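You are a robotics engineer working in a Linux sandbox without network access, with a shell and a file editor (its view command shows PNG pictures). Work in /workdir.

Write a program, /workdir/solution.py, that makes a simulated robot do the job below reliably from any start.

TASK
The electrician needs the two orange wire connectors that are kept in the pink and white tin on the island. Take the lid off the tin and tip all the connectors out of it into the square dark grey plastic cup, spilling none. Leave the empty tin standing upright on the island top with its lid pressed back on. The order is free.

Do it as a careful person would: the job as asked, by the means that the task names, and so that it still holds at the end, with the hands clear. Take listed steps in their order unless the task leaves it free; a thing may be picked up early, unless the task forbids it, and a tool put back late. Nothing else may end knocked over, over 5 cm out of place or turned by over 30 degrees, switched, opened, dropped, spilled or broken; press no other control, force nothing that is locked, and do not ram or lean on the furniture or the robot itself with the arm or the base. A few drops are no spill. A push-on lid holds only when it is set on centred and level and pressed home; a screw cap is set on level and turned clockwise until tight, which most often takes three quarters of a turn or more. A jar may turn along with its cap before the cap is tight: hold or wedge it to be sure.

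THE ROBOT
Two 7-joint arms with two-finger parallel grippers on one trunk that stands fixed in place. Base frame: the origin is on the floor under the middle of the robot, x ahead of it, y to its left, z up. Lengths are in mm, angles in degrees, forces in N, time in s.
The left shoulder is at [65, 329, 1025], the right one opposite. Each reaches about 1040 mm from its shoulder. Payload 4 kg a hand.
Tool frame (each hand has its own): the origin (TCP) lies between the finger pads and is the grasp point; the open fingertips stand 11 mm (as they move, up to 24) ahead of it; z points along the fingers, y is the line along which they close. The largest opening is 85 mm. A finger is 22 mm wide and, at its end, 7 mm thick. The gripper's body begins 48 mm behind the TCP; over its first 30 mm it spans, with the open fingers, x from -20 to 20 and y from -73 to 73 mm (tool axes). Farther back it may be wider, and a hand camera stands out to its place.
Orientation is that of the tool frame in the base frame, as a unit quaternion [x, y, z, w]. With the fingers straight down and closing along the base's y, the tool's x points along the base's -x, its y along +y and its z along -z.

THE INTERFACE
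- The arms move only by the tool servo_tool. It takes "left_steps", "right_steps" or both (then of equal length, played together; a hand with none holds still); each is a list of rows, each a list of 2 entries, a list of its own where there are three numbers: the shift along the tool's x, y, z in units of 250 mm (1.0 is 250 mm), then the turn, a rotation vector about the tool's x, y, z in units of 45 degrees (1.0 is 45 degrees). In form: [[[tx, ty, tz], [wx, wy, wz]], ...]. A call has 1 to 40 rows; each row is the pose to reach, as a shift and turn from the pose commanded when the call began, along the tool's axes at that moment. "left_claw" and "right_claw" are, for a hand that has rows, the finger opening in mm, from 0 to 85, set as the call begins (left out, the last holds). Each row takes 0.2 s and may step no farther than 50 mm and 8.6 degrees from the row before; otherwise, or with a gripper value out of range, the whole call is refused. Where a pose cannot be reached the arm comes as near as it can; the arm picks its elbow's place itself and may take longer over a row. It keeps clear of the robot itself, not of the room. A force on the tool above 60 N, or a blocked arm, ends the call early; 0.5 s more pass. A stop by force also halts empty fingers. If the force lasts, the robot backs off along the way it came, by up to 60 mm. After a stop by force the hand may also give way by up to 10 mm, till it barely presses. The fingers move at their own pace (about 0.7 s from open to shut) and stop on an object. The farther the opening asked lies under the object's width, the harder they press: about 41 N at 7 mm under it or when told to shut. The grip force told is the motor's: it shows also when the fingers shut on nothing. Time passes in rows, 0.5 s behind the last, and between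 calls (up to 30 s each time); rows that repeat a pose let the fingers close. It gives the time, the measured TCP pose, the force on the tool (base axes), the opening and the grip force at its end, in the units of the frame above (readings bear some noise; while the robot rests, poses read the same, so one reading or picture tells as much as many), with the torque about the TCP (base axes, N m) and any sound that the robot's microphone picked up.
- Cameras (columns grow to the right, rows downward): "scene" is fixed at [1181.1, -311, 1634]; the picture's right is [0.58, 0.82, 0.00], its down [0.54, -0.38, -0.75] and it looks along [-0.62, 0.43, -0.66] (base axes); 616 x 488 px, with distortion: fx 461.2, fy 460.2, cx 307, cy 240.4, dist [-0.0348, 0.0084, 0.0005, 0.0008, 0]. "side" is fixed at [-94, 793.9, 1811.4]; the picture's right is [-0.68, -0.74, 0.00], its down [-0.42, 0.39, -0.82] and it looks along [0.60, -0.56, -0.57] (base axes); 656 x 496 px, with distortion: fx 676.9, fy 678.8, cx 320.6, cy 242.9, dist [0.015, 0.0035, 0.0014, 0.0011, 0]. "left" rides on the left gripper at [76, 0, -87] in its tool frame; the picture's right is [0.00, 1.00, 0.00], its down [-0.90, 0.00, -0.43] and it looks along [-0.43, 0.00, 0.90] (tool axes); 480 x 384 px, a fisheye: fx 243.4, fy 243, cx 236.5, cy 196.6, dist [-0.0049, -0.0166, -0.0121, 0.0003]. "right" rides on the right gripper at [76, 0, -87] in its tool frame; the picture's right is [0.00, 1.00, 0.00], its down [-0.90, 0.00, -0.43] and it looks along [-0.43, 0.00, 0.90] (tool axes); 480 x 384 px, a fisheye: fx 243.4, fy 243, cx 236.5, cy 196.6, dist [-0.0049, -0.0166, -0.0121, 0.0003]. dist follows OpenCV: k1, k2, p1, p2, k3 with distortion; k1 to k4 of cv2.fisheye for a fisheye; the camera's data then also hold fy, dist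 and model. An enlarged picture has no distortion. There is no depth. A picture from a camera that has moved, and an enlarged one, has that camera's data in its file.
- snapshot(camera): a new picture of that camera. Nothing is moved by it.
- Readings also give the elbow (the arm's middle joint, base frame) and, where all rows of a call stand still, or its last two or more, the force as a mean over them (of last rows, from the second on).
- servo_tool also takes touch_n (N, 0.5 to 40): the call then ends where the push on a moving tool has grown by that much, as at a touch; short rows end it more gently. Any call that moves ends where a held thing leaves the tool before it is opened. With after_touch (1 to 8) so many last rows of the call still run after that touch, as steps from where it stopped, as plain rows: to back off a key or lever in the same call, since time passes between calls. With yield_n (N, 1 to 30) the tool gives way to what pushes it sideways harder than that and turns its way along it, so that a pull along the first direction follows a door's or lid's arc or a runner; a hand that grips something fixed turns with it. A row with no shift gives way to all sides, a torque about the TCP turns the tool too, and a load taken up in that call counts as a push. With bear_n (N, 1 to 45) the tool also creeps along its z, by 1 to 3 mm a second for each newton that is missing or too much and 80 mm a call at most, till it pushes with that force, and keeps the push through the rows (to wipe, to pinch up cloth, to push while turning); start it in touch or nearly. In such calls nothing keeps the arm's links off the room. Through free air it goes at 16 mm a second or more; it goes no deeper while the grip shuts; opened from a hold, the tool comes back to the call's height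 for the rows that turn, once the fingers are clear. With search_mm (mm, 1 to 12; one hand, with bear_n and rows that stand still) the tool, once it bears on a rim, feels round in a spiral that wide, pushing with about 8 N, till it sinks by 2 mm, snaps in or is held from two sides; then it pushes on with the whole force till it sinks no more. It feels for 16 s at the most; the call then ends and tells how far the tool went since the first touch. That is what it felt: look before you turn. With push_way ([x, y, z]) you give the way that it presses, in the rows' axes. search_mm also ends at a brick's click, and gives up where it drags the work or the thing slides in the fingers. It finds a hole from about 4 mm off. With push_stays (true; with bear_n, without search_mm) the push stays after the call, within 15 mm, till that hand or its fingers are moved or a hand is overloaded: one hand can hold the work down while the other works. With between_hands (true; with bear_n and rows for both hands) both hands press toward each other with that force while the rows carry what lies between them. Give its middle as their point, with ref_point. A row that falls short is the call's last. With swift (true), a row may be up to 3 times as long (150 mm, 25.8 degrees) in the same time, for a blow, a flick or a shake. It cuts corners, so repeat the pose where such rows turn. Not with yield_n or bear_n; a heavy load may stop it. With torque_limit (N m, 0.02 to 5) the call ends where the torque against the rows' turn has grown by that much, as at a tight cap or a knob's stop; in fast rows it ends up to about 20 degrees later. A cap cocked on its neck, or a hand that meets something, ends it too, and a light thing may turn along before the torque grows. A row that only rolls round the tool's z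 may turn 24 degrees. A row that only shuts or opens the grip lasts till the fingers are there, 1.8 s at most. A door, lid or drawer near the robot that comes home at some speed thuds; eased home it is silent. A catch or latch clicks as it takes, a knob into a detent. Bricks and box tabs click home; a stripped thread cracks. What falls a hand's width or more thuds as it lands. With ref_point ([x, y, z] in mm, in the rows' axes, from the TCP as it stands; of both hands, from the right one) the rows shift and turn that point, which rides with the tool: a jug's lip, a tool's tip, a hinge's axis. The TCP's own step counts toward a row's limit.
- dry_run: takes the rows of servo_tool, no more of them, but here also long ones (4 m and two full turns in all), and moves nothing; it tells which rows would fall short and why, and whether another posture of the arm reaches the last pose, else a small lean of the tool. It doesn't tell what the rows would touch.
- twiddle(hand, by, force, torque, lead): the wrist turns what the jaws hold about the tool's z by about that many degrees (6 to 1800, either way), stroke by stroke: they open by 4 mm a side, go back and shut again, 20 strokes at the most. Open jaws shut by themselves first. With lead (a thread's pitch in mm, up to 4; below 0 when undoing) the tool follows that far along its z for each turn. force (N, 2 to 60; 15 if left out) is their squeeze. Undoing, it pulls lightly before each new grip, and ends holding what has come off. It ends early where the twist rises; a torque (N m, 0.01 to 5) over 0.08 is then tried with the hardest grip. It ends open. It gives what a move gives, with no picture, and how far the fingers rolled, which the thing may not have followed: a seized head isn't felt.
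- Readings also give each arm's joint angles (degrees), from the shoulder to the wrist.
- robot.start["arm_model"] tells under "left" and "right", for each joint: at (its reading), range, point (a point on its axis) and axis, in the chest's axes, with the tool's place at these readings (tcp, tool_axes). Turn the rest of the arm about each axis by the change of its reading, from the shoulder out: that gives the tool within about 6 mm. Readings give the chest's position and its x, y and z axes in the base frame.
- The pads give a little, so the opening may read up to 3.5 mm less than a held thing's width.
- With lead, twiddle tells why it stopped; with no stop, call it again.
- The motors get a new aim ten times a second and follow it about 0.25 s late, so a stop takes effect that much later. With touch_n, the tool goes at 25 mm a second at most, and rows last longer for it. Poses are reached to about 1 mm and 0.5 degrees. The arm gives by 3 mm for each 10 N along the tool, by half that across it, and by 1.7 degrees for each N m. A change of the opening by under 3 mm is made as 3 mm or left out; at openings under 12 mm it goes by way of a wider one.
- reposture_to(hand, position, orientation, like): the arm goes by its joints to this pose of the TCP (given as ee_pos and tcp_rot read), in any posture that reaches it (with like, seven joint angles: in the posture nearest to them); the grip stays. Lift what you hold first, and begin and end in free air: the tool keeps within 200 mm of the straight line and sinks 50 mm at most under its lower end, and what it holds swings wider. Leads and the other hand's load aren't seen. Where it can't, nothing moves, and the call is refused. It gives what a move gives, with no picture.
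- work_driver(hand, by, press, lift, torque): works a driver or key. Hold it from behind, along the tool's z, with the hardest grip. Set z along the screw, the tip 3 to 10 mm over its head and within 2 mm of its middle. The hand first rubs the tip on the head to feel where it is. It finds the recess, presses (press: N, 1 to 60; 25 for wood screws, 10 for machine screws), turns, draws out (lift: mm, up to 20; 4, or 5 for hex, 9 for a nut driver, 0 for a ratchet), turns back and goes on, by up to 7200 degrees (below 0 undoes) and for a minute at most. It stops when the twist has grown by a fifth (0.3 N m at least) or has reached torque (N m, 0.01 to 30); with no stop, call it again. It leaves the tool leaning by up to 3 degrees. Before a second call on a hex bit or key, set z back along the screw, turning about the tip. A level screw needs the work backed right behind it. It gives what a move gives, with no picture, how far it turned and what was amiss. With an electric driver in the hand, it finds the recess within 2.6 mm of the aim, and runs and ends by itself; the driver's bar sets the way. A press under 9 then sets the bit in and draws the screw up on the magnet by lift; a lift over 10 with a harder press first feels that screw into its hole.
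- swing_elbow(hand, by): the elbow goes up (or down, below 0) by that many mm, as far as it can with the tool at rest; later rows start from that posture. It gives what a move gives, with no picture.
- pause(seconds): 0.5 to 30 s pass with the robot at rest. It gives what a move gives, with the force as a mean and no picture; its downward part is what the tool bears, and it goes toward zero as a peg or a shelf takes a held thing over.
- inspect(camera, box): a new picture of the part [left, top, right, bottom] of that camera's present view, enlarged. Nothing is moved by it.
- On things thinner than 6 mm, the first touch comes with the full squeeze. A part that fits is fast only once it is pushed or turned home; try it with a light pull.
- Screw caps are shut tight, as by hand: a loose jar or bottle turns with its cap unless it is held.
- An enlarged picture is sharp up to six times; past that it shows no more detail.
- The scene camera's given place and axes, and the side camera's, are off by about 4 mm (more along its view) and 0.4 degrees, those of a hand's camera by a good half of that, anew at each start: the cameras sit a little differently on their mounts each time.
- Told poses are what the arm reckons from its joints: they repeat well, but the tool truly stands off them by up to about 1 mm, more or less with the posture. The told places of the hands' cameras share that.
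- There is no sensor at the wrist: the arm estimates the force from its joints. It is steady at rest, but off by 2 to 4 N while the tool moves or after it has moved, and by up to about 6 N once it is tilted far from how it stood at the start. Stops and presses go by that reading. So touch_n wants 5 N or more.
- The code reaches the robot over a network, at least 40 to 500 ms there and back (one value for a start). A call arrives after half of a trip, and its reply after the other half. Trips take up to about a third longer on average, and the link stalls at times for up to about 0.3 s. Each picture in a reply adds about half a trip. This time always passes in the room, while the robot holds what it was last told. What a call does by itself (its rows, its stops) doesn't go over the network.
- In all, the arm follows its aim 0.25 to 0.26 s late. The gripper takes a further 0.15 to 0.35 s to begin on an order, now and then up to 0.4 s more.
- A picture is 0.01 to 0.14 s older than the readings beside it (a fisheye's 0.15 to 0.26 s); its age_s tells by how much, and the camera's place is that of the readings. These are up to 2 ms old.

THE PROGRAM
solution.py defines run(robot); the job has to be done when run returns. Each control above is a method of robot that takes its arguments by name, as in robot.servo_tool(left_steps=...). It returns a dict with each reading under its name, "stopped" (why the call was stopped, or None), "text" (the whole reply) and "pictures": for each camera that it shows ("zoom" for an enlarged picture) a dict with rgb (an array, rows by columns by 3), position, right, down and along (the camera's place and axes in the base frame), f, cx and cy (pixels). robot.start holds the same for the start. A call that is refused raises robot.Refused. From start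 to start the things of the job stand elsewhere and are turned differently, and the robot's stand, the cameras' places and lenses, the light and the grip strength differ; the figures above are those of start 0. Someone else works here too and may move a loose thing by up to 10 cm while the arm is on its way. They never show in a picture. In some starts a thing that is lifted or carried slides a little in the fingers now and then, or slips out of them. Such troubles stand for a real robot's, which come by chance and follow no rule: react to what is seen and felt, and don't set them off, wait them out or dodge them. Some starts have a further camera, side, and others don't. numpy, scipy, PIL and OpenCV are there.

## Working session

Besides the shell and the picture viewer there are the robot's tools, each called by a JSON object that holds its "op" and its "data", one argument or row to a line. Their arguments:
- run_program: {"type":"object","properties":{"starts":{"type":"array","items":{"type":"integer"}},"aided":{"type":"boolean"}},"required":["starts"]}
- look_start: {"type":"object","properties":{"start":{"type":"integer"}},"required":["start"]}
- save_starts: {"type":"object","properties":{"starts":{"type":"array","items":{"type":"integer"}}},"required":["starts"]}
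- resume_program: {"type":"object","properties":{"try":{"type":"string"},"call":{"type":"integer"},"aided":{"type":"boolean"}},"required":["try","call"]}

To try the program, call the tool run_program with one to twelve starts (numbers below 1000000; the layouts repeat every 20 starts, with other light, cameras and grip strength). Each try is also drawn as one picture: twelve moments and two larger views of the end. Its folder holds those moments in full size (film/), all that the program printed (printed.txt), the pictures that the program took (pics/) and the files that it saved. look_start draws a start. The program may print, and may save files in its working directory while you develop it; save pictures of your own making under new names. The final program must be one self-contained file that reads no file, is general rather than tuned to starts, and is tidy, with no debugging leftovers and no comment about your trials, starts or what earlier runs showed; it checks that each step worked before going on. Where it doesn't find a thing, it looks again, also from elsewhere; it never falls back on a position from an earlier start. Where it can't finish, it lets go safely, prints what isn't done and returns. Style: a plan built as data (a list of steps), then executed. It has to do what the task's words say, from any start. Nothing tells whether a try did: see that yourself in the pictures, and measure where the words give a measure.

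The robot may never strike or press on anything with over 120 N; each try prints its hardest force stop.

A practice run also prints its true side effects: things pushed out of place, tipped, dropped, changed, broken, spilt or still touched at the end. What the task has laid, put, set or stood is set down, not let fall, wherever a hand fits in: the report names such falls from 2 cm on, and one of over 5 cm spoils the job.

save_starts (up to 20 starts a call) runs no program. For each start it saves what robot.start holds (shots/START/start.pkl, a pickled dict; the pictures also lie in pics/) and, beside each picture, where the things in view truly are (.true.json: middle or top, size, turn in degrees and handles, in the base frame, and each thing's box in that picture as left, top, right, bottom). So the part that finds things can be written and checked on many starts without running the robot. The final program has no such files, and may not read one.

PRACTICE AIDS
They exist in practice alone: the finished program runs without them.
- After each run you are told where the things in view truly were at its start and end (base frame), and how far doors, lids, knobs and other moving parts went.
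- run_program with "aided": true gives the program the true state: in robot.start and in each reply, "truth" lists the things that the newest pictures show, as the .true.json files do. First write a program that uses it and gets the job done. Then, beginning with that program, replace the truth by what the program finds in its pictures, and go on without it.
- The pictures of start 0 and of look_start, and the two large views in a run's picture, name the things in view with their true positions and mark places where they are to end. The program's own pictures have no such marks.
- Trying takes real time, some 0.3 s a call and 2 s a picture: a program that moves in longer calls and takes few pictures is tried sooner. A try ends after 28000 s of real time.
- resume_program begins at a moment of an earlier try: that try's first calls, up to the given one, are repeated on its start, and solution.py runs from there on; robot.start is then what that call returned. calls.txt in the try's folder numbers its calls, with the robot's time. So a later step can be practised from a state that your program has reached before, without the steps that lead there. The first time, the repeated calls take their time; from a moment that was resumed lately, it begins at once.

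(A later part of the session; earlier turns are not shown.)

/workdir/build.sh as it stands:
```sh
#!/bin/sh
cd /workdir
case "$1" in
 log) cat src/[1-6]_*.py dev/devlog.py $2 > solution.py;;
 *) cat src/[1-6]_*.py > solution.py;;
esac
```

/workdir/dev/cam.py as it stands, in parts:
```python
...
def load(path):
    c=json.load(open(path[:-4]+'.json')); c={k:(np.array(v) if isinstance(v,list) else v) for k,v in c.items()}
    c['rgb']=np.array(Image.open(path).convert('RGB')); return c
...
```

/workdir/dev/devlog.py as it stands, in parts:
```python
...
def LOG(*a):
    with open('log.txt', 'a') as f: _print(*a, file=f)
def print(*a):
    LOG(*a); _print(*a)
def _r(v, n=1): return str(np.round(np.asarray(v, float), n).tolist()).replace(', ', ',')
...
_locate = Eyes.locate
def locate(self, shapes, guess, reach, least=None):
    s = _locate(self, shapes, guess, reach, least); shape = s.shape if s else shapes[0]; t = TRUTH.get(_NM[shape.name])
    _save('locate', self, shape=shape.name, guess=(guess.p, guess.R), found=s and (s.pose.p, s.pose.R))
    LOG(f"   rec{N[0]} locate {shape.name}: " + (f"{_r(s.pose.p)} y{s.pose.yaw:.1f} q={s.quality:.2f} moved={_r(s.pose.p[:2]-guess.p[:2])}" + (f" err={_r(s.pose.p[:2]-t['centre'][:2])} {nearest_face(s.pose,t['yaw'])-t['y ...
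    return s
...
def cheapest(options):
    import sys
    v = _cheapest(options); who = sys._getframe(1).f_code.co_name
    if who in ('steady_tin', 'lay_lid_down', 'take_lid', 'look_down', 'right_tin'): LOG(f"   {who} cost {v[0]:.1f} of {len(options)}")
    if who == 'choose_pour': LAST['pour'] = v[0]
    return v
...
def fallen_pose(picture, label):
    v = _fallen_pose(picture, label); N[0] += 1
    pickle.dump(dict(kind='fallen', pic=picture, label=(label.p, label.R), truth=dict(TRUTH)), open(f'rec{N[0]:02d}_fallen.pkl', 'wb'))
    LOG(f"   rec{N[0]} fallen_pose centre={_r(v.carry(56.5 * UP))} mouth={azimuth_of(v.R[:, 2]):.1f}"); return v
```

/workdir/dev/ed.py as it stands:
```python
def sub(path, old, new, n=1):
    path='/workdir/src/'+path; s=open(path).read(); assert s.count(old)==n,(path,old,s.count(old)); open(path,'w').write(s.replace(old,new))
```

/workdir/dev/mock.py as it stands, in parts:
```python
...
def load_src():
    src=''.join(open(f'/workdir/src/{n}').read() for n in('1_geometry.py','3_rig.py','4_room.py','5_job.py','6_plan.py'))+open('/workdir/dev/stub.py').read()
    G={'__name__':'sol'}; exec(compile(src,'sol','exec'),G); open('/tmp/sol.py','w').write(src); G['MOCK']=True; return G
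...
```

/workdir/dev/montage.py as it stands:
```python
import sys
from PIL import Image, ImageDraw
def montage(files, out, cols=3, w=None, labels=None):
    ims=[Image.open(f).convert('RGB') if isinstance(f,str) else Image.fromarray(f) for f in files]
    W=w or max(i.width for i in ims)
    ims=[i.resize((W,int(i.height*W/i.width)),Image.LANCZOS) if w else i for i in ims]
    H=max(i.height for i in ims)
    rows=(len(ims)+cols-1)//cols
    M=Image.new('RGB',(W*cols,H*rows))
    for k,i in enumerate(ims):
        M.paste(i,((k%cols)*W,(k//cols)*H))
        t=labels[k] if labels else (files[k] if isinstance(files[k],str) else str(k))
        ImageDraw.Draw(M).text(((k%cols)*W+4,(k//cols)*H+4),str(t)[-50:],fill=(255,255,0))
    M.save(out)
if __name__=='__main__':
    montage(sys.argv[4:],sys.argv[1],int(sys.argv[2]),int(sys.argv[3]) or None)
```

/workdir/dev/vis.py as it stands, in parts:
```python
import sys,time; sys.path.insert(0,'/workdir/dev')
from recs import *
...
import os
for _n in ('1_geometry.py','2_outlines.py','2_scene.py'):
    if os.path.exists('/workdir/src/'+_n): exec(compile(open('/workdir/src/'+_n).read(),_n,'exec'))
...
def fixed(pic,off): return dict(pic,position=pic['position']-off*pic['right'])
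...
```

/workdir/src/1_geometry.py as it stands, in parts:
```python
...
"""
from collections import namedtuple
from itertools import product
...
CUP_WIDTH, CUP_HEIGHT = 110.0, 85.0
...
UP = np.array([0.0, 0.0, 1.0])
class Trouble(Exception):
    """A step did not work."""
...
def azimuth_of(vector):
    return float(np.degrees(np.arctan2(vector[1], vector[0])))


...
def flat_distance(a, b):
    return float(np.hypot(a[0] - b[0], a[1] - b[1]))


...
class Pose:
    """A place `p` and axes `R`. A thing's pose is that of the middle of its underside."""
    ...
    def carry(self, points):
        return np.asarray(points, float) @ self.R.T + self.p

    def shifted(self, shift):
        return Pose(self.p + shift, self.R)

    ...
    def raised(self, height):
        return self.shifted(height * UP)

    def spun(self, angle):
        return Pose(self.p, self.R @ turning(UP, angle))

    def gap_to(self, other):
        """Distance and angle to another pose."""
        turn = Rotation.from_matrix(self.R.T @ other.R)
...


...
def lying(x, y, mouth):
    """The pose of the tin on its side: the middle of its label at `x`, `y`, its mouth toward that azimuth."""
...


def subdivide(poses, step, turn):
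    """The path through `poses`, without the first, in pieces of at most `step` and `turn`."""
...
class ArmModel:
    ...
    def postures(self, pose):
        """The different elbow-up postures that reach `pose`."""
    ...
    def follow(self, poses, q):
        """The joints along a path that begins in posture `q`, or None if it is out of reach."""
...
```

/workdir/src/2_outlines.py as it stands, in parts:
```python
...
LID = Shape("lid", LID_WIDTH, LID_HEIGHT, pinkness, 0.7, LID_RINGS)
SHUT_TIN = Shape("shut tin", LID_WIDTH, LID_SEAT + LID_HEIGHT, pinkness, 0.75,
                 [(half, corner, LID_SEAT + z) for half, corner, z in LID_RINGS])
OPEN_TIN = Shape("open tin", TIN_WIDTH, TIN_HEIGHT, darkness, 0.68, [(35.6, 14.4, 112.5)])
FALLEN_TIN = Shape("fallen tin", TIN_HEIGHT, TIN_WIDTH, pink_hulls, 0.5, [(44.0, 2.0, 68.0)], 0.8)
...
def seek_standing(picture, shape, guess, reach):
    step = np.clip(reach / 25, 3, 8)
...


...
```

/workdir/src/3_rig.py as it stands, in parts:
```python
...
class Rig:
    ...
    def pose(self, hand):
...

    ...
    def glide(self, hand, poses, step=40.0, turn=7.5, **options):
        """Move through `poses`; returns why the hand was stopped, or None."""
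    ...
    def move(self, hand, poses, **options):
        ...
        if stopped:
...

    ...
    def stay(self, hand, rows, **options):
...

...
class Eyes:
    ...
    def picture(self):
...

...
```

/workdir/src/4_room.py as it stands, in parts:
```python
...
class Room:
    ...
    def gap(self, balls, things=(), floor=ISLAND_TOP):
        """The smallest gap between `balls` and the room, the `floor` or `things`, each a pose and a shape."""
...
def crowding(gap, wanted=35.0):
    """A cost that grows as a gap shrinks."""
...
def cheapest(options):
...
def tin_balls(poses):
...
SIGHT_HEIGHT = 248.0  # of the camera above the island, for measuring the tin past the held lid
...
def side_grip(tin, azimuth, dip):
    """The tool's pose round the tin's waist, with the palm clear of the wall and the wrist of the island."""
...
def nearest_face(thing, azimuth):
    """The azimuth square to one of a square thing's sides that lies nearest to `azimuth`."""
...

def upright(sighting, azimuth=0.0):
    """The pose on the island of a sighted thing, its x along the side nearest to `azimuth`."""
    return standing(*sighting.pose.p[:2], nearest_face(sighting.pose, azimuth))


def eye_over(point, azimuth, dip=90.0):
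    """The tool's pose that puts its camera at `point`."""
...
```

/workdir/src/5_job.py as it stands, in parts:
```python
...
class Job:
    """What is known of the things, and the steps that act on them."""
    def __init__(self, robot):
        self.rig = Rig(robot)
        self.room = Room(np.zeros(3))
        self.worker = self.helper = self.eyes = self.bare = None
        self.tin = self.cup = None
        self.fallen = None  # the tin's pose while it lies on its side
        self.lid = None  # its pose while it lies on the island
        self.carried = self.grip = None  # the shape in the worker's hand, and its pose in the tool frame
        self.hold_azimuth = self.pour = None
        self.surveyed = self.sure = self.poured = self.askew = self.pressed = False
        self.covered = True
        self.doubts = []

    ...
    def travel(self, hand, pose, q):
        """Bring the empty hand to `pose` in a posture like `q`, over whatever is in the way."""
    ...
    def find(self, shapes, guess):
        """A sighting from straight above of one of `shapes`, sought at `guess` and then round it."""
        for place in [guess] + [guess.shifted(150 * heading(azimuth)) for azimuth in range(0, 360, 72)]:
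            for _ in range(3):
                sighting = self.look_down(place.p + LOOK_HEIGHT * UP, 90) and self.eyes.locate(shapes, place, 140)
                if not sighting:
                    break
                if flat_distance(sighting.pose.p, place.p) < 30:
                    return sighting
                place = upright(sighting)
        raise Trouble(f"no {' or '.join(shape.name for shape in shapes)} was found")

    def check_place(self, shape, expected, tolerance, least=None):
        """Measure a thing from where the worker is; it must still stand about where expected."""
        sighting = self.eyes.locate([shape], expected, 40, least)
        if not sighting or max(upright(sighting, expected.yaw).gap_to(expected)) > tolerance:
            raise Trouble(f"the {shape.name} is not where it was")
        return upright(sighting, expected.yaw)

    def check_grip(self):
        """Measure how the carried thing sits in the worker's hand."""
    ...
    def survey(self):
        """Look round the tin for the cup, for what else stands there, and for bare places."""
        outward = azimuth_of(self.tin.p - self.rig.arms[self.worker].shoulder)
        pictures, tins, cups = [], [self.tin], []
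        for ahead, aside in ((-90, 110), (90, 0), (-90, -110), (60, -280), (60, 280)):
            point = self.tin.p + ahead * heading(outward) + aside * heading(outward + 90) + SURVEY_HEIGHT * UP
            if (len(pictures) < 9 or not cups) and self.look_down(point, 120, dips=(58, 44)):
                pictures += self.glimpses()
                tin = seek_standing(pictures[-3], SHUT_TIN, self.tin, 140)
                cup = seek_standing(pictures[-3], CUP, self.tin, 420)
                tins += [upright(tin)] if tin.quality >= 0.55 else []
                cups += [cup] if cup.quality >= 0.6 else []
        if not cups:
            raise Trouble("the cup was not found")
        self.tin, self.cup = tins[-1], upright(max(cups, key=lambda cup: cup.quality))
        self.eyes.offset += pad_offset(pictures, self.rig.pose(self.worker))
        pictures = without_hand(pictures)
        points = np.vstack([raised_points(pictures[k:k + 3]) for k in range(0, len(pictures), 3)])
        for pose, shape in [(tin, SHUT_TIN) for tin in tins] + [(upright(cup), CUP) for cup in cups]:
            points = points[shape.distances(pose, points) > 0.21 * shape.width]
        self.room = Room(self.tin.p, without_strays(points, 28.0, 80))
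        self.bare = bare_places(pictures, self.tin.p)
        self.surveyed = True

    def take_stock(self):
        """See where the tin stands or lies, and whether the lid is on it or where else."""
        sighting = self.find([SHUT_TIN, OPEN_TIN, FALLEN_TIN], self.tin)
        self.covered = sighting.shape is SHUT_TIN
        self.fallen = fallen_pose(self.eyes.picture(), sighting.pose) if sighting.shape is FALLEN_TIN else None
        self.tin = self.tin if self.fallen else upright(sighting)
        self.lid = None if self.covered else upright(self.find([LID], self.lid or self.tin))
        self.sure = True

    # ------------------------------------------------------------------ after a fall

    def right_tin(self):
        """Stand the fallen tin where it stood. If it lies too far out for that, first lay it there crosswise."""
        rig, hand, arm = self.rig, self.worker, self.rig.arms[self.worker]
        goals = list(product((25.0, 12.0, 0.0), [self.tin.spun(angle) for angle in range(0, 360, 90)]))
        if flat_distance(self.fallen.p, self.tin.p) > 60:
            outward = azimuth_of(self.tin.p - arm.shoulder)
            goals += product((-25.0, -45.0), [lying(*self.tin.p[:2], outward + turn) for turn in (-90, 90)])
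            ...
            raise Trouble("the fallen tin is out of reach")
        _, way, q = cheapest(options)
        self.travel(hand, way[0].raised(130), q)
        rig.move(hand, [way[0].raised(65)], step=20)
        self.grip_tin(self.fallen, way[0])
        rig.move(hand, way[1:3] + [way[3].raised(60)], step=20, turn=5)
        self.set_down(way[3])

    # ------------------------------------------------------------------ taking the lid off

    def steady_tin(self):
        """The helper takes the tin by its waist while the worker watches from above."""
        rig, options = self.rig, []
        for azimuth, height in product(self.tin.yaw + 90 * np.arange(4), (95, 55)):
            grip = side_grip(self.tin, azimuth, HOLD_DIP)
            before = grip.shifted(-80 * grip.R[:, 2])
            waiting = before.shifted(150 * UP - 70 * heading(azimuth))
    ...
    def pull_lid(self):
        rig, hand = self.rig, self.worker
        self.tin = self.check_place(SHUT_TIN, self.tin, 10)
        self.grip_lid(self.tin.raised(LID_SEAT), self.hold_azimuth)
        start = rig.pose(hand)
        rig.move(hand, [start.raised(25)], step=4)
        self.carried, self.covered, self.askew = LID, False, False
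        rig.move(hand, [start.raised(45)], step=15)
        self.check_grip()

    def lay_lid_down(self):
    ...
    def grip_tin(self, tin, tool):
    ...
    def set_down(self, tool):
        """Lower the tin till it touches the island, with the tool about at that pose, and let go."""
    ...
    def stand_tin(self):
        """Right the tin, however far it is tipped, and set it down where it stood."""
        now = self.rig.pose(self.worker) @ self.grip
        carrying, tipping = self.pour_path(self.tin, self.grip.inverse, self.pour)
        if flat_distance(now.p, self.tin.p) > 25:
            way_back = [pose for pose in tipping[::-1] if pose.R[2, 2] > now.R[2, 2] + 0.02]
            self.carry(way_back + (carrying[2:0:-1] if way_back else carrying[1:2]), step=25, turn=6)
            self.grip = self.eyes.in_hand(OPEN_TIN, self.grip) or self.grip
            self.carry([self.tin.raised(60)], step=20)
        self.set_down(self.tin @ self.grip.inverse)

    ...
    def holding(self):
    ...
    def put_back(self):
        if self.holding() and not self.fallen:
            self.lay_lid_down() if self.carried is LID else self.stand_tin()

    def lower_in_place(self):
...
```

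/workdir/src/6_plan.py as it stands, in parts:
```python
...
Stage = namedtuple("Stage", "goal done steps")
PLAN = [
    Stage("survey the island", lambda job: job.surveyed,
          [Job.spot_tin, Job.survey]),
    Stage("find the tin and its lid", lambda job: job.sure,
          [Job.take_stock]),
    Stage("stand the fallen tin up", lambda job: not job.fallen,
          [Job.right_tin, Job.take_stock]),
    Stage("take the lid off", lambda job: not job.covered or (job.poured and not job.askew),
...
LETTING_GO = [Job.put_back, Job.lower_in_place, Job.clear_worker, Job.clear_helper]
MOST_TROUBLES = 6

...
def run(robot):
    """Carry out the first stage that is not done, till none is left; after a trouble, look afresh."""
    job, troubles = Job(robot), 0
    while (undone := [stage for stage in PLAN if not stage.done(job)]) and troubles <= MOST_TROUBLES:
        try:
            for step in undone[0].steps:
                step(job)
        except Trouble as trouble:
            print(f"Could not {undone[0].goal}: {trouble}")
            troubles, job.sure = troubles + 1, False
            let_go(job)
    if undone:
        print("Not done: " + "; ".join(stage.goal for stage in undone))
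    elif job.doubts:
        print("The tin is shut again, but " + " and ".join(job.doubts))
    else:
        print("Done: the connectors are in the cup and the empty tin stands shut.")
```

View /workdir/runs/015_start139/film.png

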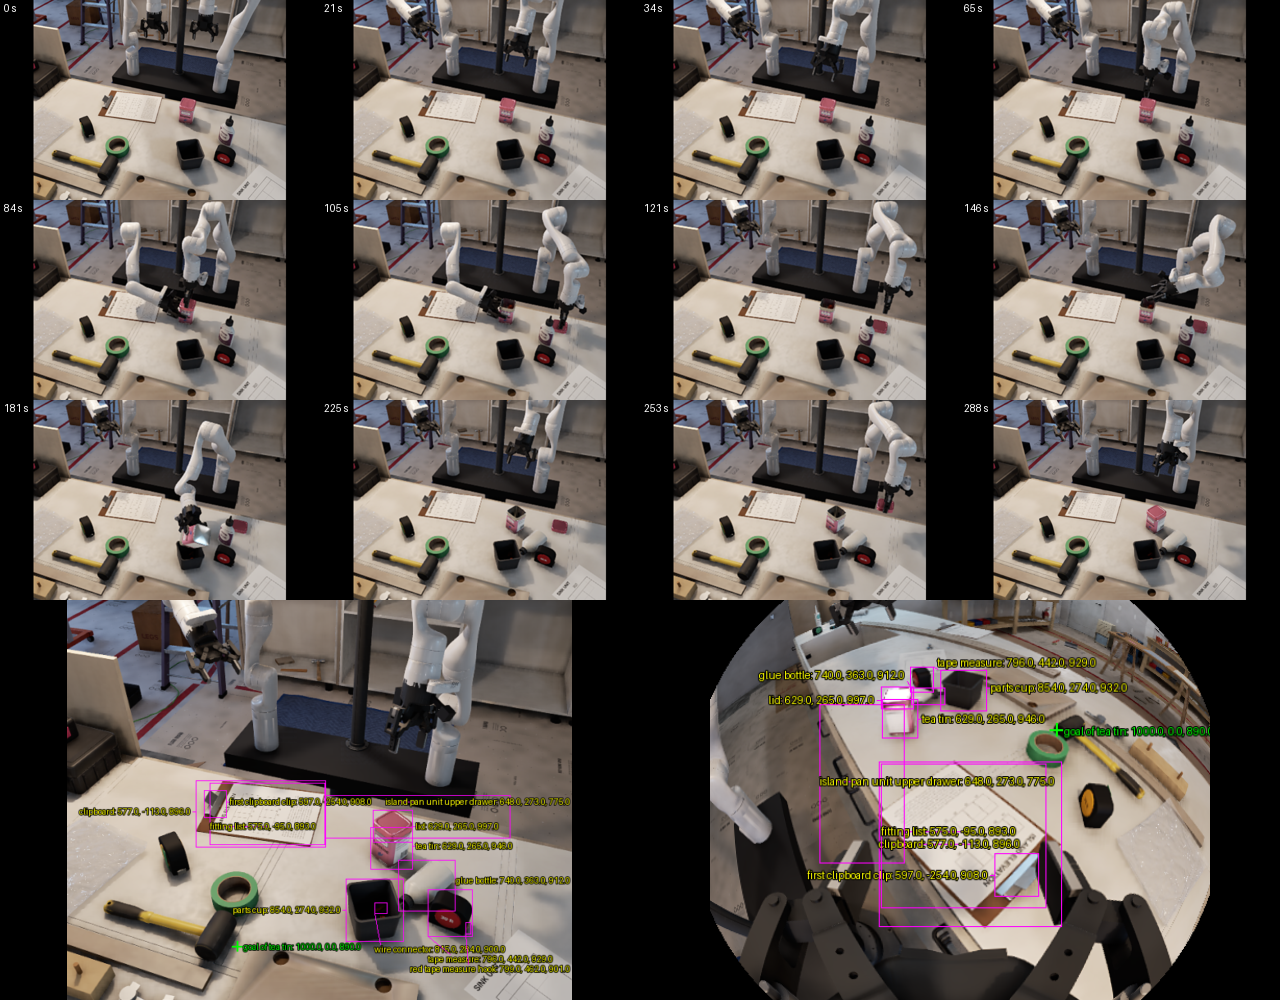

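```bash
cd /workdir; python - <<'E'
import glob,re,numpy as np
for f in sorted(glob.glob('runs/0*/log.txt')):
    last={}; step=''
    for l in open(f):
        if l.startswith('STEP'): step=l.split()[1]
        if 'DROP' in l: break
        if '|' not in l: continue
        P=re.search(r'p=\[([-\d.,]+)\]',l); P=np.array(P.group(1).split(','),float)
        for n,v in re.findall(r'(tin|cup|lid)\[([-\d,]+)\]',l.split('|')[1]):
            v=np.array(v.split(','),float)
            if n in last and np.linalg.norm(v-last[n])>12 and np.linalg.norm(P-v)>110 and abs(v[2]-last[n][2])<3 and v[2]<1000: print(f.split('/')[1],step,n,last[n],v,P)
            last[n]=v
E
python - <<'E'
import glob,re,json,pickle,numpy as np
# tin and cup at the start (saved shots) against the survey's truth
for d in sorted(glob.glob('/workdir/runs/01[1-5]_*')):
    s=int(d.split('start')[1])%20
    T={}
    for f in glob.glob(f'/workdir/shots/{s}/pics/*.true.json'):
        j=json.load(open(f)); j=j if isinstance(j,list) else j.get('things',j)
        for x in j: T[x['name']]=x
    _,truth=pickle.load(open(d+'/survey.pkl','rb'))
    for n,x in truth.items():
        if n in T and 'centre' in x and 'centre' in T[n]:
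            e=np.linalg.norm(np.subtract(x['centre'],T[n]['centre']))
            if e>6: print(d[-12:],n,T[n]['centre'],x['centre'])
E
```

```text
013_start135 empty_tin tin [588. 159. 946.] [606. 152. 946.] [ 589.3  170.1 1056.7]
```

```bash
cd /workdir/dev; cat > /tmp/e3.py <<'E'
import sys,re; sys.path.insert(0,'/workdir/dev')
from ed import sub
s=open('/workdir/src/5_job.py').read()
a=s.index('    # ------------------------------------------------------------------ after a fall'); b=s.index('    # ------------------------------------------------------------------ taking the lid off')
s=s[:a]+'''    # ------------------------------------------------------------------ after a slip

    def tin_in_place(self):
        return self.covered or (not self.fallen and flat_distance(self.tin.p, self.home.p) < 30)

    def fetch_tin(self):
        """Stand the open tin in its old place. One that lies too far out for that is first laid there crosswise."""
        rig, hand, arm = self.rig, self.worker, self.rig.arms[self.worker]
        outward = azimuth_of(self.home.p - arm.shoulder)
        crosswise = [lying(*self.home.p[:2], outward + turn) for turn in (-90, 90)]
        goals = list(product((25.0, 12.0, 0.0), quarter_turns(self.home)))
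        if self.fallen and all(max(self.fallen.gap_to(goal)) > 20 for goal in crosswise):
            goals += product((-25.0, -45.0), crosswise)
        options = []
        for start, (dip, goal), height in product([self.fallen] if self.fallen else quarter_turns(self.tin),
                                                  goals, (130, 220)):
            grip = side_grip(Pose(np.zeros(3)), 0.0, dip)
            way = [pose @ grip for pose in (start, start.raised(height), goal.raised(height), goal)]
            path = subdivide(way, 45, 8)
            tight = self.room.gap(tin_balls([pose @ grip.inverse for pose in path[2:-2]]))
            for track in (arm.follow(path, q) for q in arm.postures(way[0])):
                if track is not None:
                    cost = self.cost(hand, track, "tin") + crowding(tight) + len(path) / 10 - dip / 3
                    options.append((cost, start, way, track[2]))
        if not options:
            raise Trouble("the tin is out of reach")
        _, start, way, q = cheapest(options)
        self.pour = None
        self.travel(hand, way[0].raised(130), q)
        self.grip_tin(start, way[0])
        rig.move(hand, way[1:3], step=20, turn=5)
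        self.tin = self.home
        self.set_down(way[3])

'''+s[b:]
open('/workdir/src/5_job.py','w').write(s)
sub('5_job.py','''        self.tin = self.cup = None
''','''        self.tin = self.cup = None
        self.home = None  # where the tin stood when its lid came off
''')
sub('5_job.py','''        self.covered = sighting.shape is SHUT_TIN
        self.fallen = fallen_pose(self.eyes.picture(), sighting.pose) if sighting.shape is FALLEN_TIN else None
        self.tin = self.tin if self.fallen else upright(sighting)
''','''        self.tin, self.covered = upright(sighting), sighting.shape is SHUT_TIN
        self.fallen = fallen_pose(self.eyes.picture(), sighting.pose) if sighting.shape is FALLEN_TIN else None
''')
sub('5_job.py','''        self.tin = self.check_place(SHUT_TIN, self.tin, 10)
        self.grip_lid''','''        self.tin = self.home = self.check_place(SHUT_TIN, self.tin, 10)
        self.grip_lid''')
sub('5_job.py','''        self.tin, self.cup = tins[-1], upright(max(cups, key=lambda cup: cup.quality))
''','''        self.tin = self.home = tins[-1]
        self.cup = upright(max(cups, key=lambda cup: cup.quality))
''')
sub('5_job.py','''self.eyes.locate([shape], expected, 40, least)''','''self.eyes.locate([shape], expected, max(40, tolerance), least)''')
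sub('5_job.py','''        for _ in range(3):
            rig.move(hand, [eye_over(self.tin.p + SIGHT_HEIGHT * UP, self.tin.yaw)], step=25)
            self.check_grip()
            self.tin = self.check_place(OPEN_TIN, self.tin, 20)
''','''        for _ in range(4):
            rig.move(hand, [eye_over(self.tin.p + SIGHT_HEIGHT * UP, self.tin.yaw)], step=25)
            self.check_grip()
            expected, self.tin = self.tin, self.check_place(OPEN_TIN, self.tin, 120)
            if max(self.tin.gap_to(expected)) > 15:
                continue
''')
sub('5_job.py','''        if self.holding() and not self.fallen:
            self.lay_lid_down() if self.carried is LID else self.stand_tin()
''','''        if self.holding() and self.carried is LID:
            self.lay_lid_down()
        elif self.holding() and self.pour:
            self.stand_tin()
''')
sub('5_job.py','''            self.carry([self.tin.raised(60)], step=20)
''','''            self.carry([self.tin.raised(CUP_HEIGHT + 10)], step=20)
''')
sub('4_room.py','''def upright(''','''def quarter_turns(thing):
    return [thing.spun(angle) for angle in (0, 90, 180, 270)]


def upright(''')
sub('6_plan.py','''    Stage("stand the fallen tin up", lambda job: not job.fallen,
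          [Job.right_tin, Job.take_stock]),''','''    Stage("bring the open tin back to its place", Job.tin_in_place,
          [Job.fetch_tin, Job.take_stock]),''')
sub('6_plan.py','MOST_TROUBLES = 6','MOST_ATTEMPTS = 7  # at any one stage')
sub('6_plan.py','''    job, troubles = Job(robot), 0
    while (undone := [stage for stage in PLAN if not stage.done(job)]) and troubles <= MOST_TROUBLES:
        try:
''','''    job, attempts = Job(robot), Counter()
    while (undone := [stage for stage in PLAN if not stage.done(job)]) and attempts[undone[0].goal] < MOST_ATTEMPTS:
        attempts[undone[0].goal] += 1
        try:
''')
sub('6_plan.py','troubles, job.sure = troubles + 1, False','job.sure = False')
sub('1_geometry.py','import namedtuple','import Counter, namedtuple')
E
python /tmp/e3.py; sed -i "s/'right_tin'/'fetch_tin'/" devlog.py
cat > t25.py <<'E'
from vis import *
n=0
for d in sorted(glob.glob('/workdir/runs/01[23]_*')):
    L=open(d+'/log.txt').read()
    if 'STEP set_lid_on' not in L: continue
    import re
    k=re.search(r'rec(\d+) locate open tin',L[L.index('STEP set_lid_on'):]).group(1)
    r=pickle.load(open(f'{d}/rec{int(k):02d}_locate.pkl','rb')); pic=fixed(r['pic'],r['offset']); F=Pose(*r['found'])
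    out=[]
    for off in ((0,0),(1.3,2.2),(-2.4,0.8),(70,-70)):
        s=seek_standing(pic,OPEN_TIN,Pose(*r['guess']).shifted((*off,0)),120); out.append((round(s.quality,2),round(flat_distance(s.pose.p,F.p),1),round(nearest_face(s.pose,F.yaw)-F.yaw,1)))
    print(d[-7:],out)
E
python t25.py
```

```text
Traceback (most recent call last):
  File "/workdir/dev/t25.py", line 11, in <module>
    s=seek_standing(pic,OPEN_TIN,Pose(*r['guess']).shifted((*off,0)),120); out.append((round(s.quality,2),round(flat_distance(s.pose.p,F.p),1),round(nearest_face(s.pose,F.yaw)-F.yaw,1)))
                                                                                                                                                     ^^^^^^^^^^^^
NameError: name 'nearest_face' is not defined
```

```bash
cd /workdir/dev; sed -i "s/'2_scene.py'):/'2_scene.py','4_room.py'):/" vis.py; python t25.py
```

```text
tart100 [(1.0, 0.0, 0.0), (1.0, 0.0, 0.0), (1.0, 0.0, 0.0), (1.0, 0.0, 0.0)]
tart101 [(1.0, 0.0, 0.0), (1.0, 0.0, -0.0), (1.0, 0.0, 0.0), (1.0, 0.0, -0.0)]
tart105 [(1.0, 0.0, -0.0), (1.0, 0.0, -0.0), (1.0, 0.0, -0.0), (1.0, 0.0, -0.0)]
tart109 [(1.0, 0.0, 0.0), (1.0, 0.0, 0.0), (1.0, 0.0, 0.0), (1.0, 0.0, 0.0)]
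tart112 [(0.98, 0.0, 0.0), (0.98, 0.0, 0.0), (0.98, 0.0, 0.0), (0.98, 0.0, 0.0)]
tart116 [(0.98, 0.0, 0.0), (0.98, 0.0, -0.0), (0.98, 0.0, -0.0), (0.98, 0.0, -0.0)]
tart122 [(1.0, 0.0, 0.0), (1.0, 0.0, 0.0), (1.0, 0.0, 0.0), (1.0, 0.0, 0.0)]
tart124 [(1.0, 0.0, 0.0), (1.0, 0.0, 0.0), (1.0, 0.0, 0.0), (1.0, 0.0, -0.0)]
tart126 [(1.0, 0.0, 0.0), (1.0, 0.0, 0.0), (1.0, 0.0, -0.0), (1.0, 0.0, 0.0)]
tart128 [(1.0, 0.0, 0.0), (1.0, 0.0, 0.0), (1.0, 0.0, 0.0), (1.0, 0.0, 0.0)]
tart130 [(1.0, 0.0, 0.0), (1.0, 0.0, -0.0), (1.0, 0.0, 0.0), (1.0, 0.0, 0.0)]
tart131 [(1.0, 0.0, 0.0), (1.0, 0.0, 0.0), (1.0, 0.0, -0.0), (1.0, 0.0, 0.0)]
tart133 [(1.0, 0.0, -0.0), (1.0, 0.0, -0.0), (1.0, 0.0, 0.0), (1.0, 0.0, 0.0)]
tart134 [(1.0, 0.0, 0.0), (1.0, 0.0, -0.0), (1.0, 0.0, -0.0), (1.0, 0.0, 0.0)]
tart135 [(1.0, 0.0, 0.0), (1.0, 0.0, 0.0), (1.0, 0.0, 0.0), (1.0, 0.0, 0.0)]
tart137 [(1.0, 0.0, -0.0), (1.0, 0.0, 0.0), (1.0, 0.0, -0.0), (1.0, 0.0, -0.0)]
tart139 [(1.0, 0.0, -0.0), (1.0, 0.0, -0.0), (1.0, 0.0, -0.0), (1.0, 0.0, -0.0)]
```

```bash
cd /workdir; cat > dev/drop2.py <<'E'

# ================================================================ development: let go in mid-carry, to try the recovery
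import sys as _sys
TODO = ['empty_tin', 'stand_tin']; MOST_ATTEMPTS = 4; _rng = np.random.default_rng()
_carry = Job.carry
def carry(job, poses, **pace):
    who = _sys._getframe(1).f_code.co_name
    if job.carried is OPEN_TIN and who in TODO and len(poses) > 3 and pace.get('turn') == 6 and (who == 'empty_tin' or job.poured):
        TODO.remove(who); rig, hand = job.rig, job.worker
        path = subdivide([rig.pose(hand)] + [p @ job.grip.inverse for p in poses], 25, 6)
        level = [k for k, p in enumerate(path[:-1]) if (p @ job.grip).R[2, 2] > 0.95 and flat_distance(p.p, job.cup.p) > 110]
        k = int(_rng.choice(level or [0]))
        LOG(f'DROP in {who} row {k} of {len(path)} at {_r(path[k].p)}')
        rig.glide(hand, path[:k + 1], step=26, turn=7); rig.glide(hand, path[k + 1:k + 3], step=12, turn=3, **{f'{hand}_claw': 78.0}); rig.stay(hand, 5)
        raise Trouble('let fall for a test')
    return _carry(job, poses, **pace)
Job.carry = carry
E
./build.sh log dev/drop2.py; python -c "import solution"
```

```text
(no output)
```

{"op": "run_program", "data": {
  "starts": [141,142,143,147,155,159],
  "aided": true
}}

```text
start 141: the program ran to its end; ended at 440 s after 223 calls; force stops 0; side effects: cup island2 was pushed out of place; picture: runs/016_start141/film.png
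truly, at the start (base frame, mm): tea tin middle [630.0, 202.0, 946.0], turned 90.0 degrees; parts cup middle [814.0, 169.0, 932.0], turned 46.0 degrees; island top top [1000.0, -50.0, 890.0], turned 90.0 degrees; lid middle [630.0, 202.0, 997.0], turned 90.0 degrees; fitting list middle [575.0, -145.0, 893.0], its own corners [[662.0, 8.0, 893.0], [448.0, -22.0, 893.0], [487.0, -298.0, 893.0], [701.0, -268.0, 893.0]], 100% lying open; clipboard middle [577.0, -163.0, 896.0], turned -172.0 degrees
truly, at the end (base frame, mm): tea tin middle [633.0, 199.0, 946.0], turned -1.0 degrees; parts cup middle [869.0, 136.0, 932.0], turned 33.0 degrees; wire connector middle [875.0, 143.0, 900.0], turned -66.0 degrees; wire connector middle [927.0, 260.0, 896.0], turned 138.0 degrees; island top top [1000.0, -50.0, 890.0], turned 90.0 degrees; lid middle [633.0, 199.0, 997.0], turned 88.0 degrees; glue bottle middle [688.0, 377.0, 982.0], turned 55.0 degrees; first clipboard clip middle [597.0, -304.0, 908.0], turned to -0.0 degrees (shut 0.0, open 30.0); clipboard middle [577.0, -163.0, 896.0], turned -172.0 degrees; tape measure middle [793.0, 391.0, 929.0], turned 80.0 degrees; fitting list middle [575.0, -145.0, 893.0], its own corners [[662.0, 8.0, 893.0], [448.0, -22.0, 893.0], [487.0, -298.0, 893.0], [701.0, -268.0, 893.0]], 100% lying open; red tape measure hook middle [797.0, 412.0, 901.0], slid to -0.0 (shut 0.0, open 75.0); island pan unit upper drawer middle [648.0, 222.0, 775.0], slid to 0.0 (shut 0.0, open 454.0)
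truly, parts that move: first clipboard clip turns from 0 (shut) to 30 (open) degrees: -0 at the start, -0 to -0 on the way, -0 at the end; red tape measure hook slides from 0 (shut) to 75 (open) mm: -0 at the start, -0 to -0 on the way, -0 at the end; island pan unit upper drawer slides from 0 (shut) to 454 (open) mm: 0 at the start, 0 to 0 on the way, 0 at the end; yellow tape measure hook slides from 0 (shut) to 75 (open) mm: -0 at the start, -0 to -0 on the way, -0 at the end; island pan unit centre drawer slides from 0 (shut) to 454 (open) mm: 0 at the start, 0 to 0 on the way, 0 at the end; island linen unit upper drawer slides from 0 (shut) to 454 (open) mm: 0 at the start, 0 to 0 on the way, 0 at the end
Could not tip the connectors into the cup: let fall for a test
Could not tip the connectors into the cup: let fall for a test
Done: the connectors are in the cup and the empty tin stands shut.

start 142: the program ran to its end; ended at 442 s after 227 calls; force stops 0; side effects: wirenut on the floor; picture: runs/016_start142/film.png
truly, at the start (base frame, mm): tea tin middle [572.0, 160.0, 946.0], turned 90.0 degrees; parts cup middle [804.0, 39.0, 932.0], turned 48.0 degrees; island top top [1000.0, -50.0, 890.0], turned 90.0 degrees; lid middle [572.0, 160.0, 997.0], turned 90.0 degrees; fitting list middle [575.0, -145.0, 893.0], its own corners [[662.0, 8.0, 893.0], [448.0, -22.0, 893.0], [487.0, -298.0, 893.0], [701.0, -268.0, 893.0]], 100% lying open; clipboard middle [577.0, -163.0, 896.0], turned -172.0 degrees
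truly, at the end (base frame, mm): tea tin middle [571.0, 162.0, 946.0], turned -89.0 degrees; parts cup middle [804.0, 40.0, 932.0], turned 48.0 degrees; wire connector middle [829.0, 58.0, 900.0], turned 34.0 degrees; island top top [1000.0, -50.0, 890.0], turned 90.0 degrees; lid middle [571.0, 162.0, 997.0], turned 90.0 degrees; glue bottle middle [688.0, 378.0, 982.0], turned 55.0 degrees; first clipboard clip middle [597.0, -304.0, 908.0], turned to -0.0 degrees (shut 0.0, open 30.0); clipboard middle [577.0, -163.0, 896.0], turned -172.0 degrees; fitting list middle [575.0, -145.0, 893.0], its own corners [[662.0, 8.0, 893.0], [448.0, -22.0, 893.0], [487.0, -298.0, 893.0], [701.0, -268.0, 893.0]], 100% lying open; tape measure middle [793.0, 389.0, 929.0], turned 80.0 degrees; island pan unit upper drawer middle [648.0, 223.0, 775.0], slid to 0.0 (shut 0.0, open 454.0)
truly, parts that move: first clipboard clip turns from 0 (shut) to 30 (open) degrees: -0 at the start, -0 to -0 on the way, -0 at the end; red tape measure hook slides from 0 (shut) to 75 (open) mm: -0 at the start, -0 to -0 on the way, -0 at the end; island pan unit upper drawer slides from 0 (shut) to 454 (open) mm: 0 at the start, 0 to 0 on the way, 0 at the end; island pan unit centre drawer slides from 0 (shut) to 454 (open) mm: 0 at the start, 0 to 0 on the way, 0 at the end; island linen unit upper drawer slides from 0 (shut) to 454 (open) mm: 0 at the start, 0 to 0 on the way, 0 at the end; yellow tape measure hook slides from 0 (shut) to 75 (open) mm: -0 at the start, -0 to -0 on the way, -0 at the end
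Could not tip the connectors into the cup: the tin has slid too far down in the fingers
Could not tip the connectors into the cup: let fall for a test
Could not tip the connectors into the cup: let fall for a test
Done: the connectors are in the cup and the empty tin stands shut.

start 143: the program ran to its end; ended at 385 s after 204 calls; force stops 0; side effects: glue island tipped; glue island was pushed out of place; tea tin was dropped, not set down; picture: runs/016_start143/film.png
truly, at the start (base frame, mm): tea tin middle [630.0, 282.0, 946.0], turned 90.0 degrees; parts cup middle [905.0, 295.0, 932.0], turned 12.0 degrees; island top top [1000.0, -50.0, 890.0], turned 90.0 degrees; lid middle [630.0, 282.0, 997.0], turned 90.0 degrees; fitting list middle [575.0, -145.0, 893.0], its own corners [[662.0, 8.0, 893.0], [448.0, -22.0, 893.0], [487.0, -298.0, 893.0], [701.0, -268.0, 893.0]], 100% lying open; clipboard middle [577.0, -163.0, 896.0], turned -172.0 degrees
truly, at the end (base frame, mm): tea tin middle [658.0, 288.0, 946.0], turned 80.0 degrees; parts cup middle [927.0, 306.0, 932.0], turned 16.0 degrees; wire connector middle [962.0, 160.0, 902.0], turned -29.0 degrees; island top top [1000.0, -50.0, 890.0], turned 90.0 degrees; lid middle [658.0, 288.0, 998.0], turned 80.0 degrees; glue bottle middle [754.0, 314.0, 912.0], turned 48.0 degrees; tape measure middle [796.0, 394.0, 929.0], turned 80.0 degrees; first clipboard clip middle [597.0, -304.0, 908.0], turned to -0.0 degrees (shut 0.0, open 30.0); red tape measure hook middle [800.0, 414.0, 901.0], slid to -0.0 (shut 0.0, open 75.0); clipboard middle [577.0, -163.0, 896.0], turned -172.0 degrees; fitting list middle [575.0, -145.0, 893.0], its own corners [[662.0,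 8.0, 893.0], [448.0, -22.0, 893.0], [487.0, -298.0, 893.0], [701.0, -268.0, 893.0]], 100% lying open; island pan unit upper drawer middle [648.0, 222.0, 775.0], slid to 0.0 (shut 0.0, open 454.0)
truly, parts that move: first clipboard clip turns from 0 (shut) to 30 (open) degrees: -0 at the start, -0 to -0 on the way, -0 at the end; red tape measure hook slides from 0 (shut) to 75 (open) mm: -0 at the start, -0 to -0 on the way, -0 at the end; island pan unit upper drawer slides from 0 (shut) to 454 (open) mm: 0 at the start, 0 to 0 on the way, 0 at the end; island pan unit centre drawer slides from 0 (shut) to 454 (open) mm: 0 at the start, 0 to 0 on the way, 0 at the end; island linen unit upper drawer slides from 0 (shut) to 454 (open) mm: 0 at the start, 0 to 0 on the way, 0 at the end
Could not tip the connectors into the cup: let fall for a test
Could not tip the connectors into the cup: let fall for a test
Done: the connectors are in the cup and the empty tin stands shut.

start 147: the program ran to its end; ended at 425 s after 226 calls; force stops 0; side effects: none; picture: runs/016_start147/film.png
truly, at the start (base frame, mm): tea tin middle [573.0, -276.0, 946.0], turned 45.0 degrees; parts cup middle [723.0, -514.0, 932.0], turned -8.0 degrees; island top top [742.0, -742.0, 890.0], turned 45.0 degrees; lid middle [573.0, -276.0, 997.0], turned 45.0 degrees; fitting list middle [375.0, -509.0, 893.0], its own corners [[545.0, -463.0, 893.0], [372.0, -333.0, 893.0], [204.0, -555.0, 893.0], [377.0, -685.0, 893.0]], 100% lying open; clipboard middle [364.0, -523.0, 896.0], turned 143.0 degrees; first clipboard clip middle [278.0, -637.0, 908.0], turned to -0.0 degrees (shut 0.0, open 30.0)
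truly, at the end (base frame, mm): tea tin middle [571.0, -276.0, 946.0], turned 134.0 degrees; parts cup middle [723.0, -514.0, 932.0], turned -8.0 degrees; wire connector middle [753.0, -545.0, 900.0], turned -42.0 degrees; wire connector middle [697.0, -484.0, 900.0], turned 173.0 degrees; island top top [742.0, -742.0, 890.0], turned 45.0 degrees; lid middle [571.0, -276.0, 997.0], turned 44.0 degrees; glue bottle middle [824.0, -220.0, 982.0], turned 10.0 degrees; fitting list middle [375.0, -509.0, 893.0], its own corners [[545.0, -463.0, 893.0], [372.0, -333.0, 893.0], [204.0, -555.0, 893.0], [377.0, -685.0, 893.0]], 100% lying open; clipboard middle [364.0, -523.0, 896.0], turned 143.0 degrees
truly, parts that move: first clipboard clip turns from 0 (shut) to 30 (open) degrees: -0 at the start, -0 to -0 on the way, -0 at the end; red tape measure hook slides from 0 (shut) to 75 (open) mm: -0 at the start, -0 to -0 on the way, -0 at the end; island pan unit upper drawer slides from 0 (shut) to 454 (open) mm: 0 at the start, 0 to 0 on the way, 0 at the end; island pan unit centre drawer slides from 0 (shut) to 454 (open) mm: 0 at the start, 0 to 0 on the way, 0 at the end; yellow tape measure hook slides from 0 (shut) to 75 (open) mm: -0 at the start, -0 to -0 on the way, -0 at the end; island cutlery unit upper drawer slides from 0 (shut) to 454 (open) mm: 0 at the start, 0 to 0 on the way, 0 at the end
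Could not tip the connectors into the cup: let fall for a test
Could not tip the connectors into the cup: let fall for a test
Done: the connectors are in the cup and the empty tin stands shut.

start 155: the program ran to its end; ended at 473 s after 229 calls; force stops 0; side effects: none; picture: runs/016_start155/film.png
truly, at the start (base frame, mm): tea tin middle [588.0, 160.0, 946.0], turned 90.0 degrees; parts cup middle [899.0, 110.0, 932.0], turned -153.0 degrees; island top top [1000.0, -50.0, 890.0], turned 90.0 degrees; lid middle [588.0, 160.0, 997.0], turned 90.0 degrees; fitting list middle [575.0, -145.0, 893.0], its own corners [[662.0, 8.0, 893.0], [448.0, -22.0, 893.0], [487.0, -298.0, 893.0], [701.0, -268.0, 893.0]], 100% lying open; clipboard middle [577.0, -163.0, 896.0], turned -172.0 degrees; first clipboard clip middle [597.0, -304.0, 908.0], turned to -0.0 degrees (shut 0.0, open 30.0)
truly, at the end (base frame, mm): tea tin middle [586.0, 160.0, 946.0], turned 91.0 degrees; parts cup middle [899.0, 110.0, 932.0], turned -153.0 degrees; wire connector middle [913.0, 150.0, 900.0], turned -49.0 degrees; island top top [1000.0, -50.0, 890.0], turned 90.0 degrees; lid middle [586.0, 160.0, 997.0], turned 91.0 degrees; glue bottle middle [688.0, 377.0, 982.0], turned 55.0 degrees; first clipboard clip middle [597.0, -304.0, 908.0], turned to -0.0 degrees (shut 0.0, open 30.0); clipboard middle [577.0, -163.0, 896.0], turned -172.0 degrees; fitting list middle [575.0, -145.0, 893.0], its own corners [[662.0, 8.0, 893.0], [448.0, -22.0, 893.0], [487.0, -298.0, 893.0], [701.0, -268.0, 893.0]], 100% lying open; tape measure middle [793.0, 389.0, 929.0], turned 80.0 degrees; island pan unit upper drawer middle [648.0, 222.0, 775.0],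 slid to 0.0 (shut 0.0, open 454.0)
truly, parts that move: first clipboard clip turns from 0 (shut) to 30 (open) degrees: -0 at the start, -0 to -0 on the way, -0 at the end; red tape measure hook slides from 0 (shut) to 75 (open) mm: -0 at the start, -0 to -0 on the way, -0 at the end; island pan unit upper drawer slides from 0 (shut) to 454 (open) mm: 0 at the start, 0 to 0 on the way, 0 at the end; yellow tape measure hook slides from 0 (shut) to 75 (open) mm: -0 at the start, -0 to -0 on the way, -0 at the end; island pan unit centre drawer slides from 0 (shut) to 454 (open) mm: 0 at the start, 0 to 0 on the way, 0 at the end
Could not tip the connectors into the cup: let fall for a test
Could not tip the connectors into the cup: let fall for a test
Done: the connectors are in the cup and the empty tin stands shut.

start 159: the program ran to its end; ended at 488 s after 234 calls; force stops 0; side effects: none; picture: runs/016_start159/film.png
truly, at the start (base frame, mm): tea tin middle [583.0, 210.0, 946.0], turned 90.0 degrees; parts cup middle [847.0, 286.0, 932.0], turned -151.0 degrees; island top top [1000.0, 0.0, 890.0], turned 90.0 degrees; lid middle [583.0, 210.0, 997.0], turned 90.0 degrees; fitting list middle [575.0, -95.0, 893.0], its own corners [[662.0, 58.0, 893.0], [448.0, 28.0, 893.0], [487.0, -248.0, 893.0], [701.0, -218.0, 893.0]], 100% lying open; clipboard middle [577.0, -113.0, 896.0], turned -172.0 degrees; first clipboard clip middle [597.0, -254.0, 908.0], turned to -0.0 degrees (shut 0.0, open 30.0)
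truly, at the end (base frame, mm): tea tin middle [586.0, 209.0, 946.0], turned 90.0 degrees; parts cup middle [883.0, 299.0, 932.0], turned -176.0 degrees; island top top [1000.0, 0.0, 890.0], turned 90.0 degrees; glue bottle middle [688.0, 428.0, 982.0], turned 55.0 degrees; lid middle [551.0, 492.0, 899.0], turned 89.0 degrees; first clipboard clip middle [597.0, -254.0, 908.0], turned to -0.0 degrees (shut 0.0, open 30.0); clipboard middle [577.0, -113.0, 896.0], turned -172.0 degrees; tape measure middle [793.0, 439.0, 929.0], turned 80.0 degrees; fitting list middle [575.0, -95.0, 893.0], its own corners [[662.0, 58.0, 893.0], [448.0, 28.0, 893.0], [487.0, -248.0, 893.0], [701.0, -218.0, 893.0]], 100% lying open; red tape measure hook middle [797.0, 460.0, 901.0], slid to -0.0 (shut 0.0, open 75.0)
truly, parts that move: first clipboard clip turns from 0 (shut) to 30 (open) degrees: -0 at the start, -0 to -0 on the way, -0 at the end; red tape measure hook slides from 0 (shut) to 75 (open) mm: -0 at the start, -0 to -0 on the way, -0 at the end; island pan unit upper drawer slides from 0 (shut) to 454 (open) mm: 0 at the start, 0 to 0 on the way, 0 at the end; yellow tape measure hook slides from 0 (shut) to 75 (open) mm: -0 at the start, -0 to -0 on the way, -0 at the end; island pan unit centre drawer slides from 0 (shut) to 454 (open) mm: 0 at the start, 0 to 0 on the way, 0 at the end; island linen unit upper drawer slides from 0 (shut) to 454 (open) mm: 0 at the start, 0 to 0 on the way, 0 at the end
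Could not tip the connectors into the cup: let fall for a test
Could not tip the connectors into the cup: let fall for a test
Could not set the lid on the empty tin: stopped in row 9 (left hand): the held thing left the tool; the commanded pose is now the measured one
Could not set the lid on the empty tin: stopped in row 11 (left hand): the held thing left the tool; the commanded pose is now the measured one
Not done: find the tin and its lid; set the lid on the empty tin; press the lid home
```

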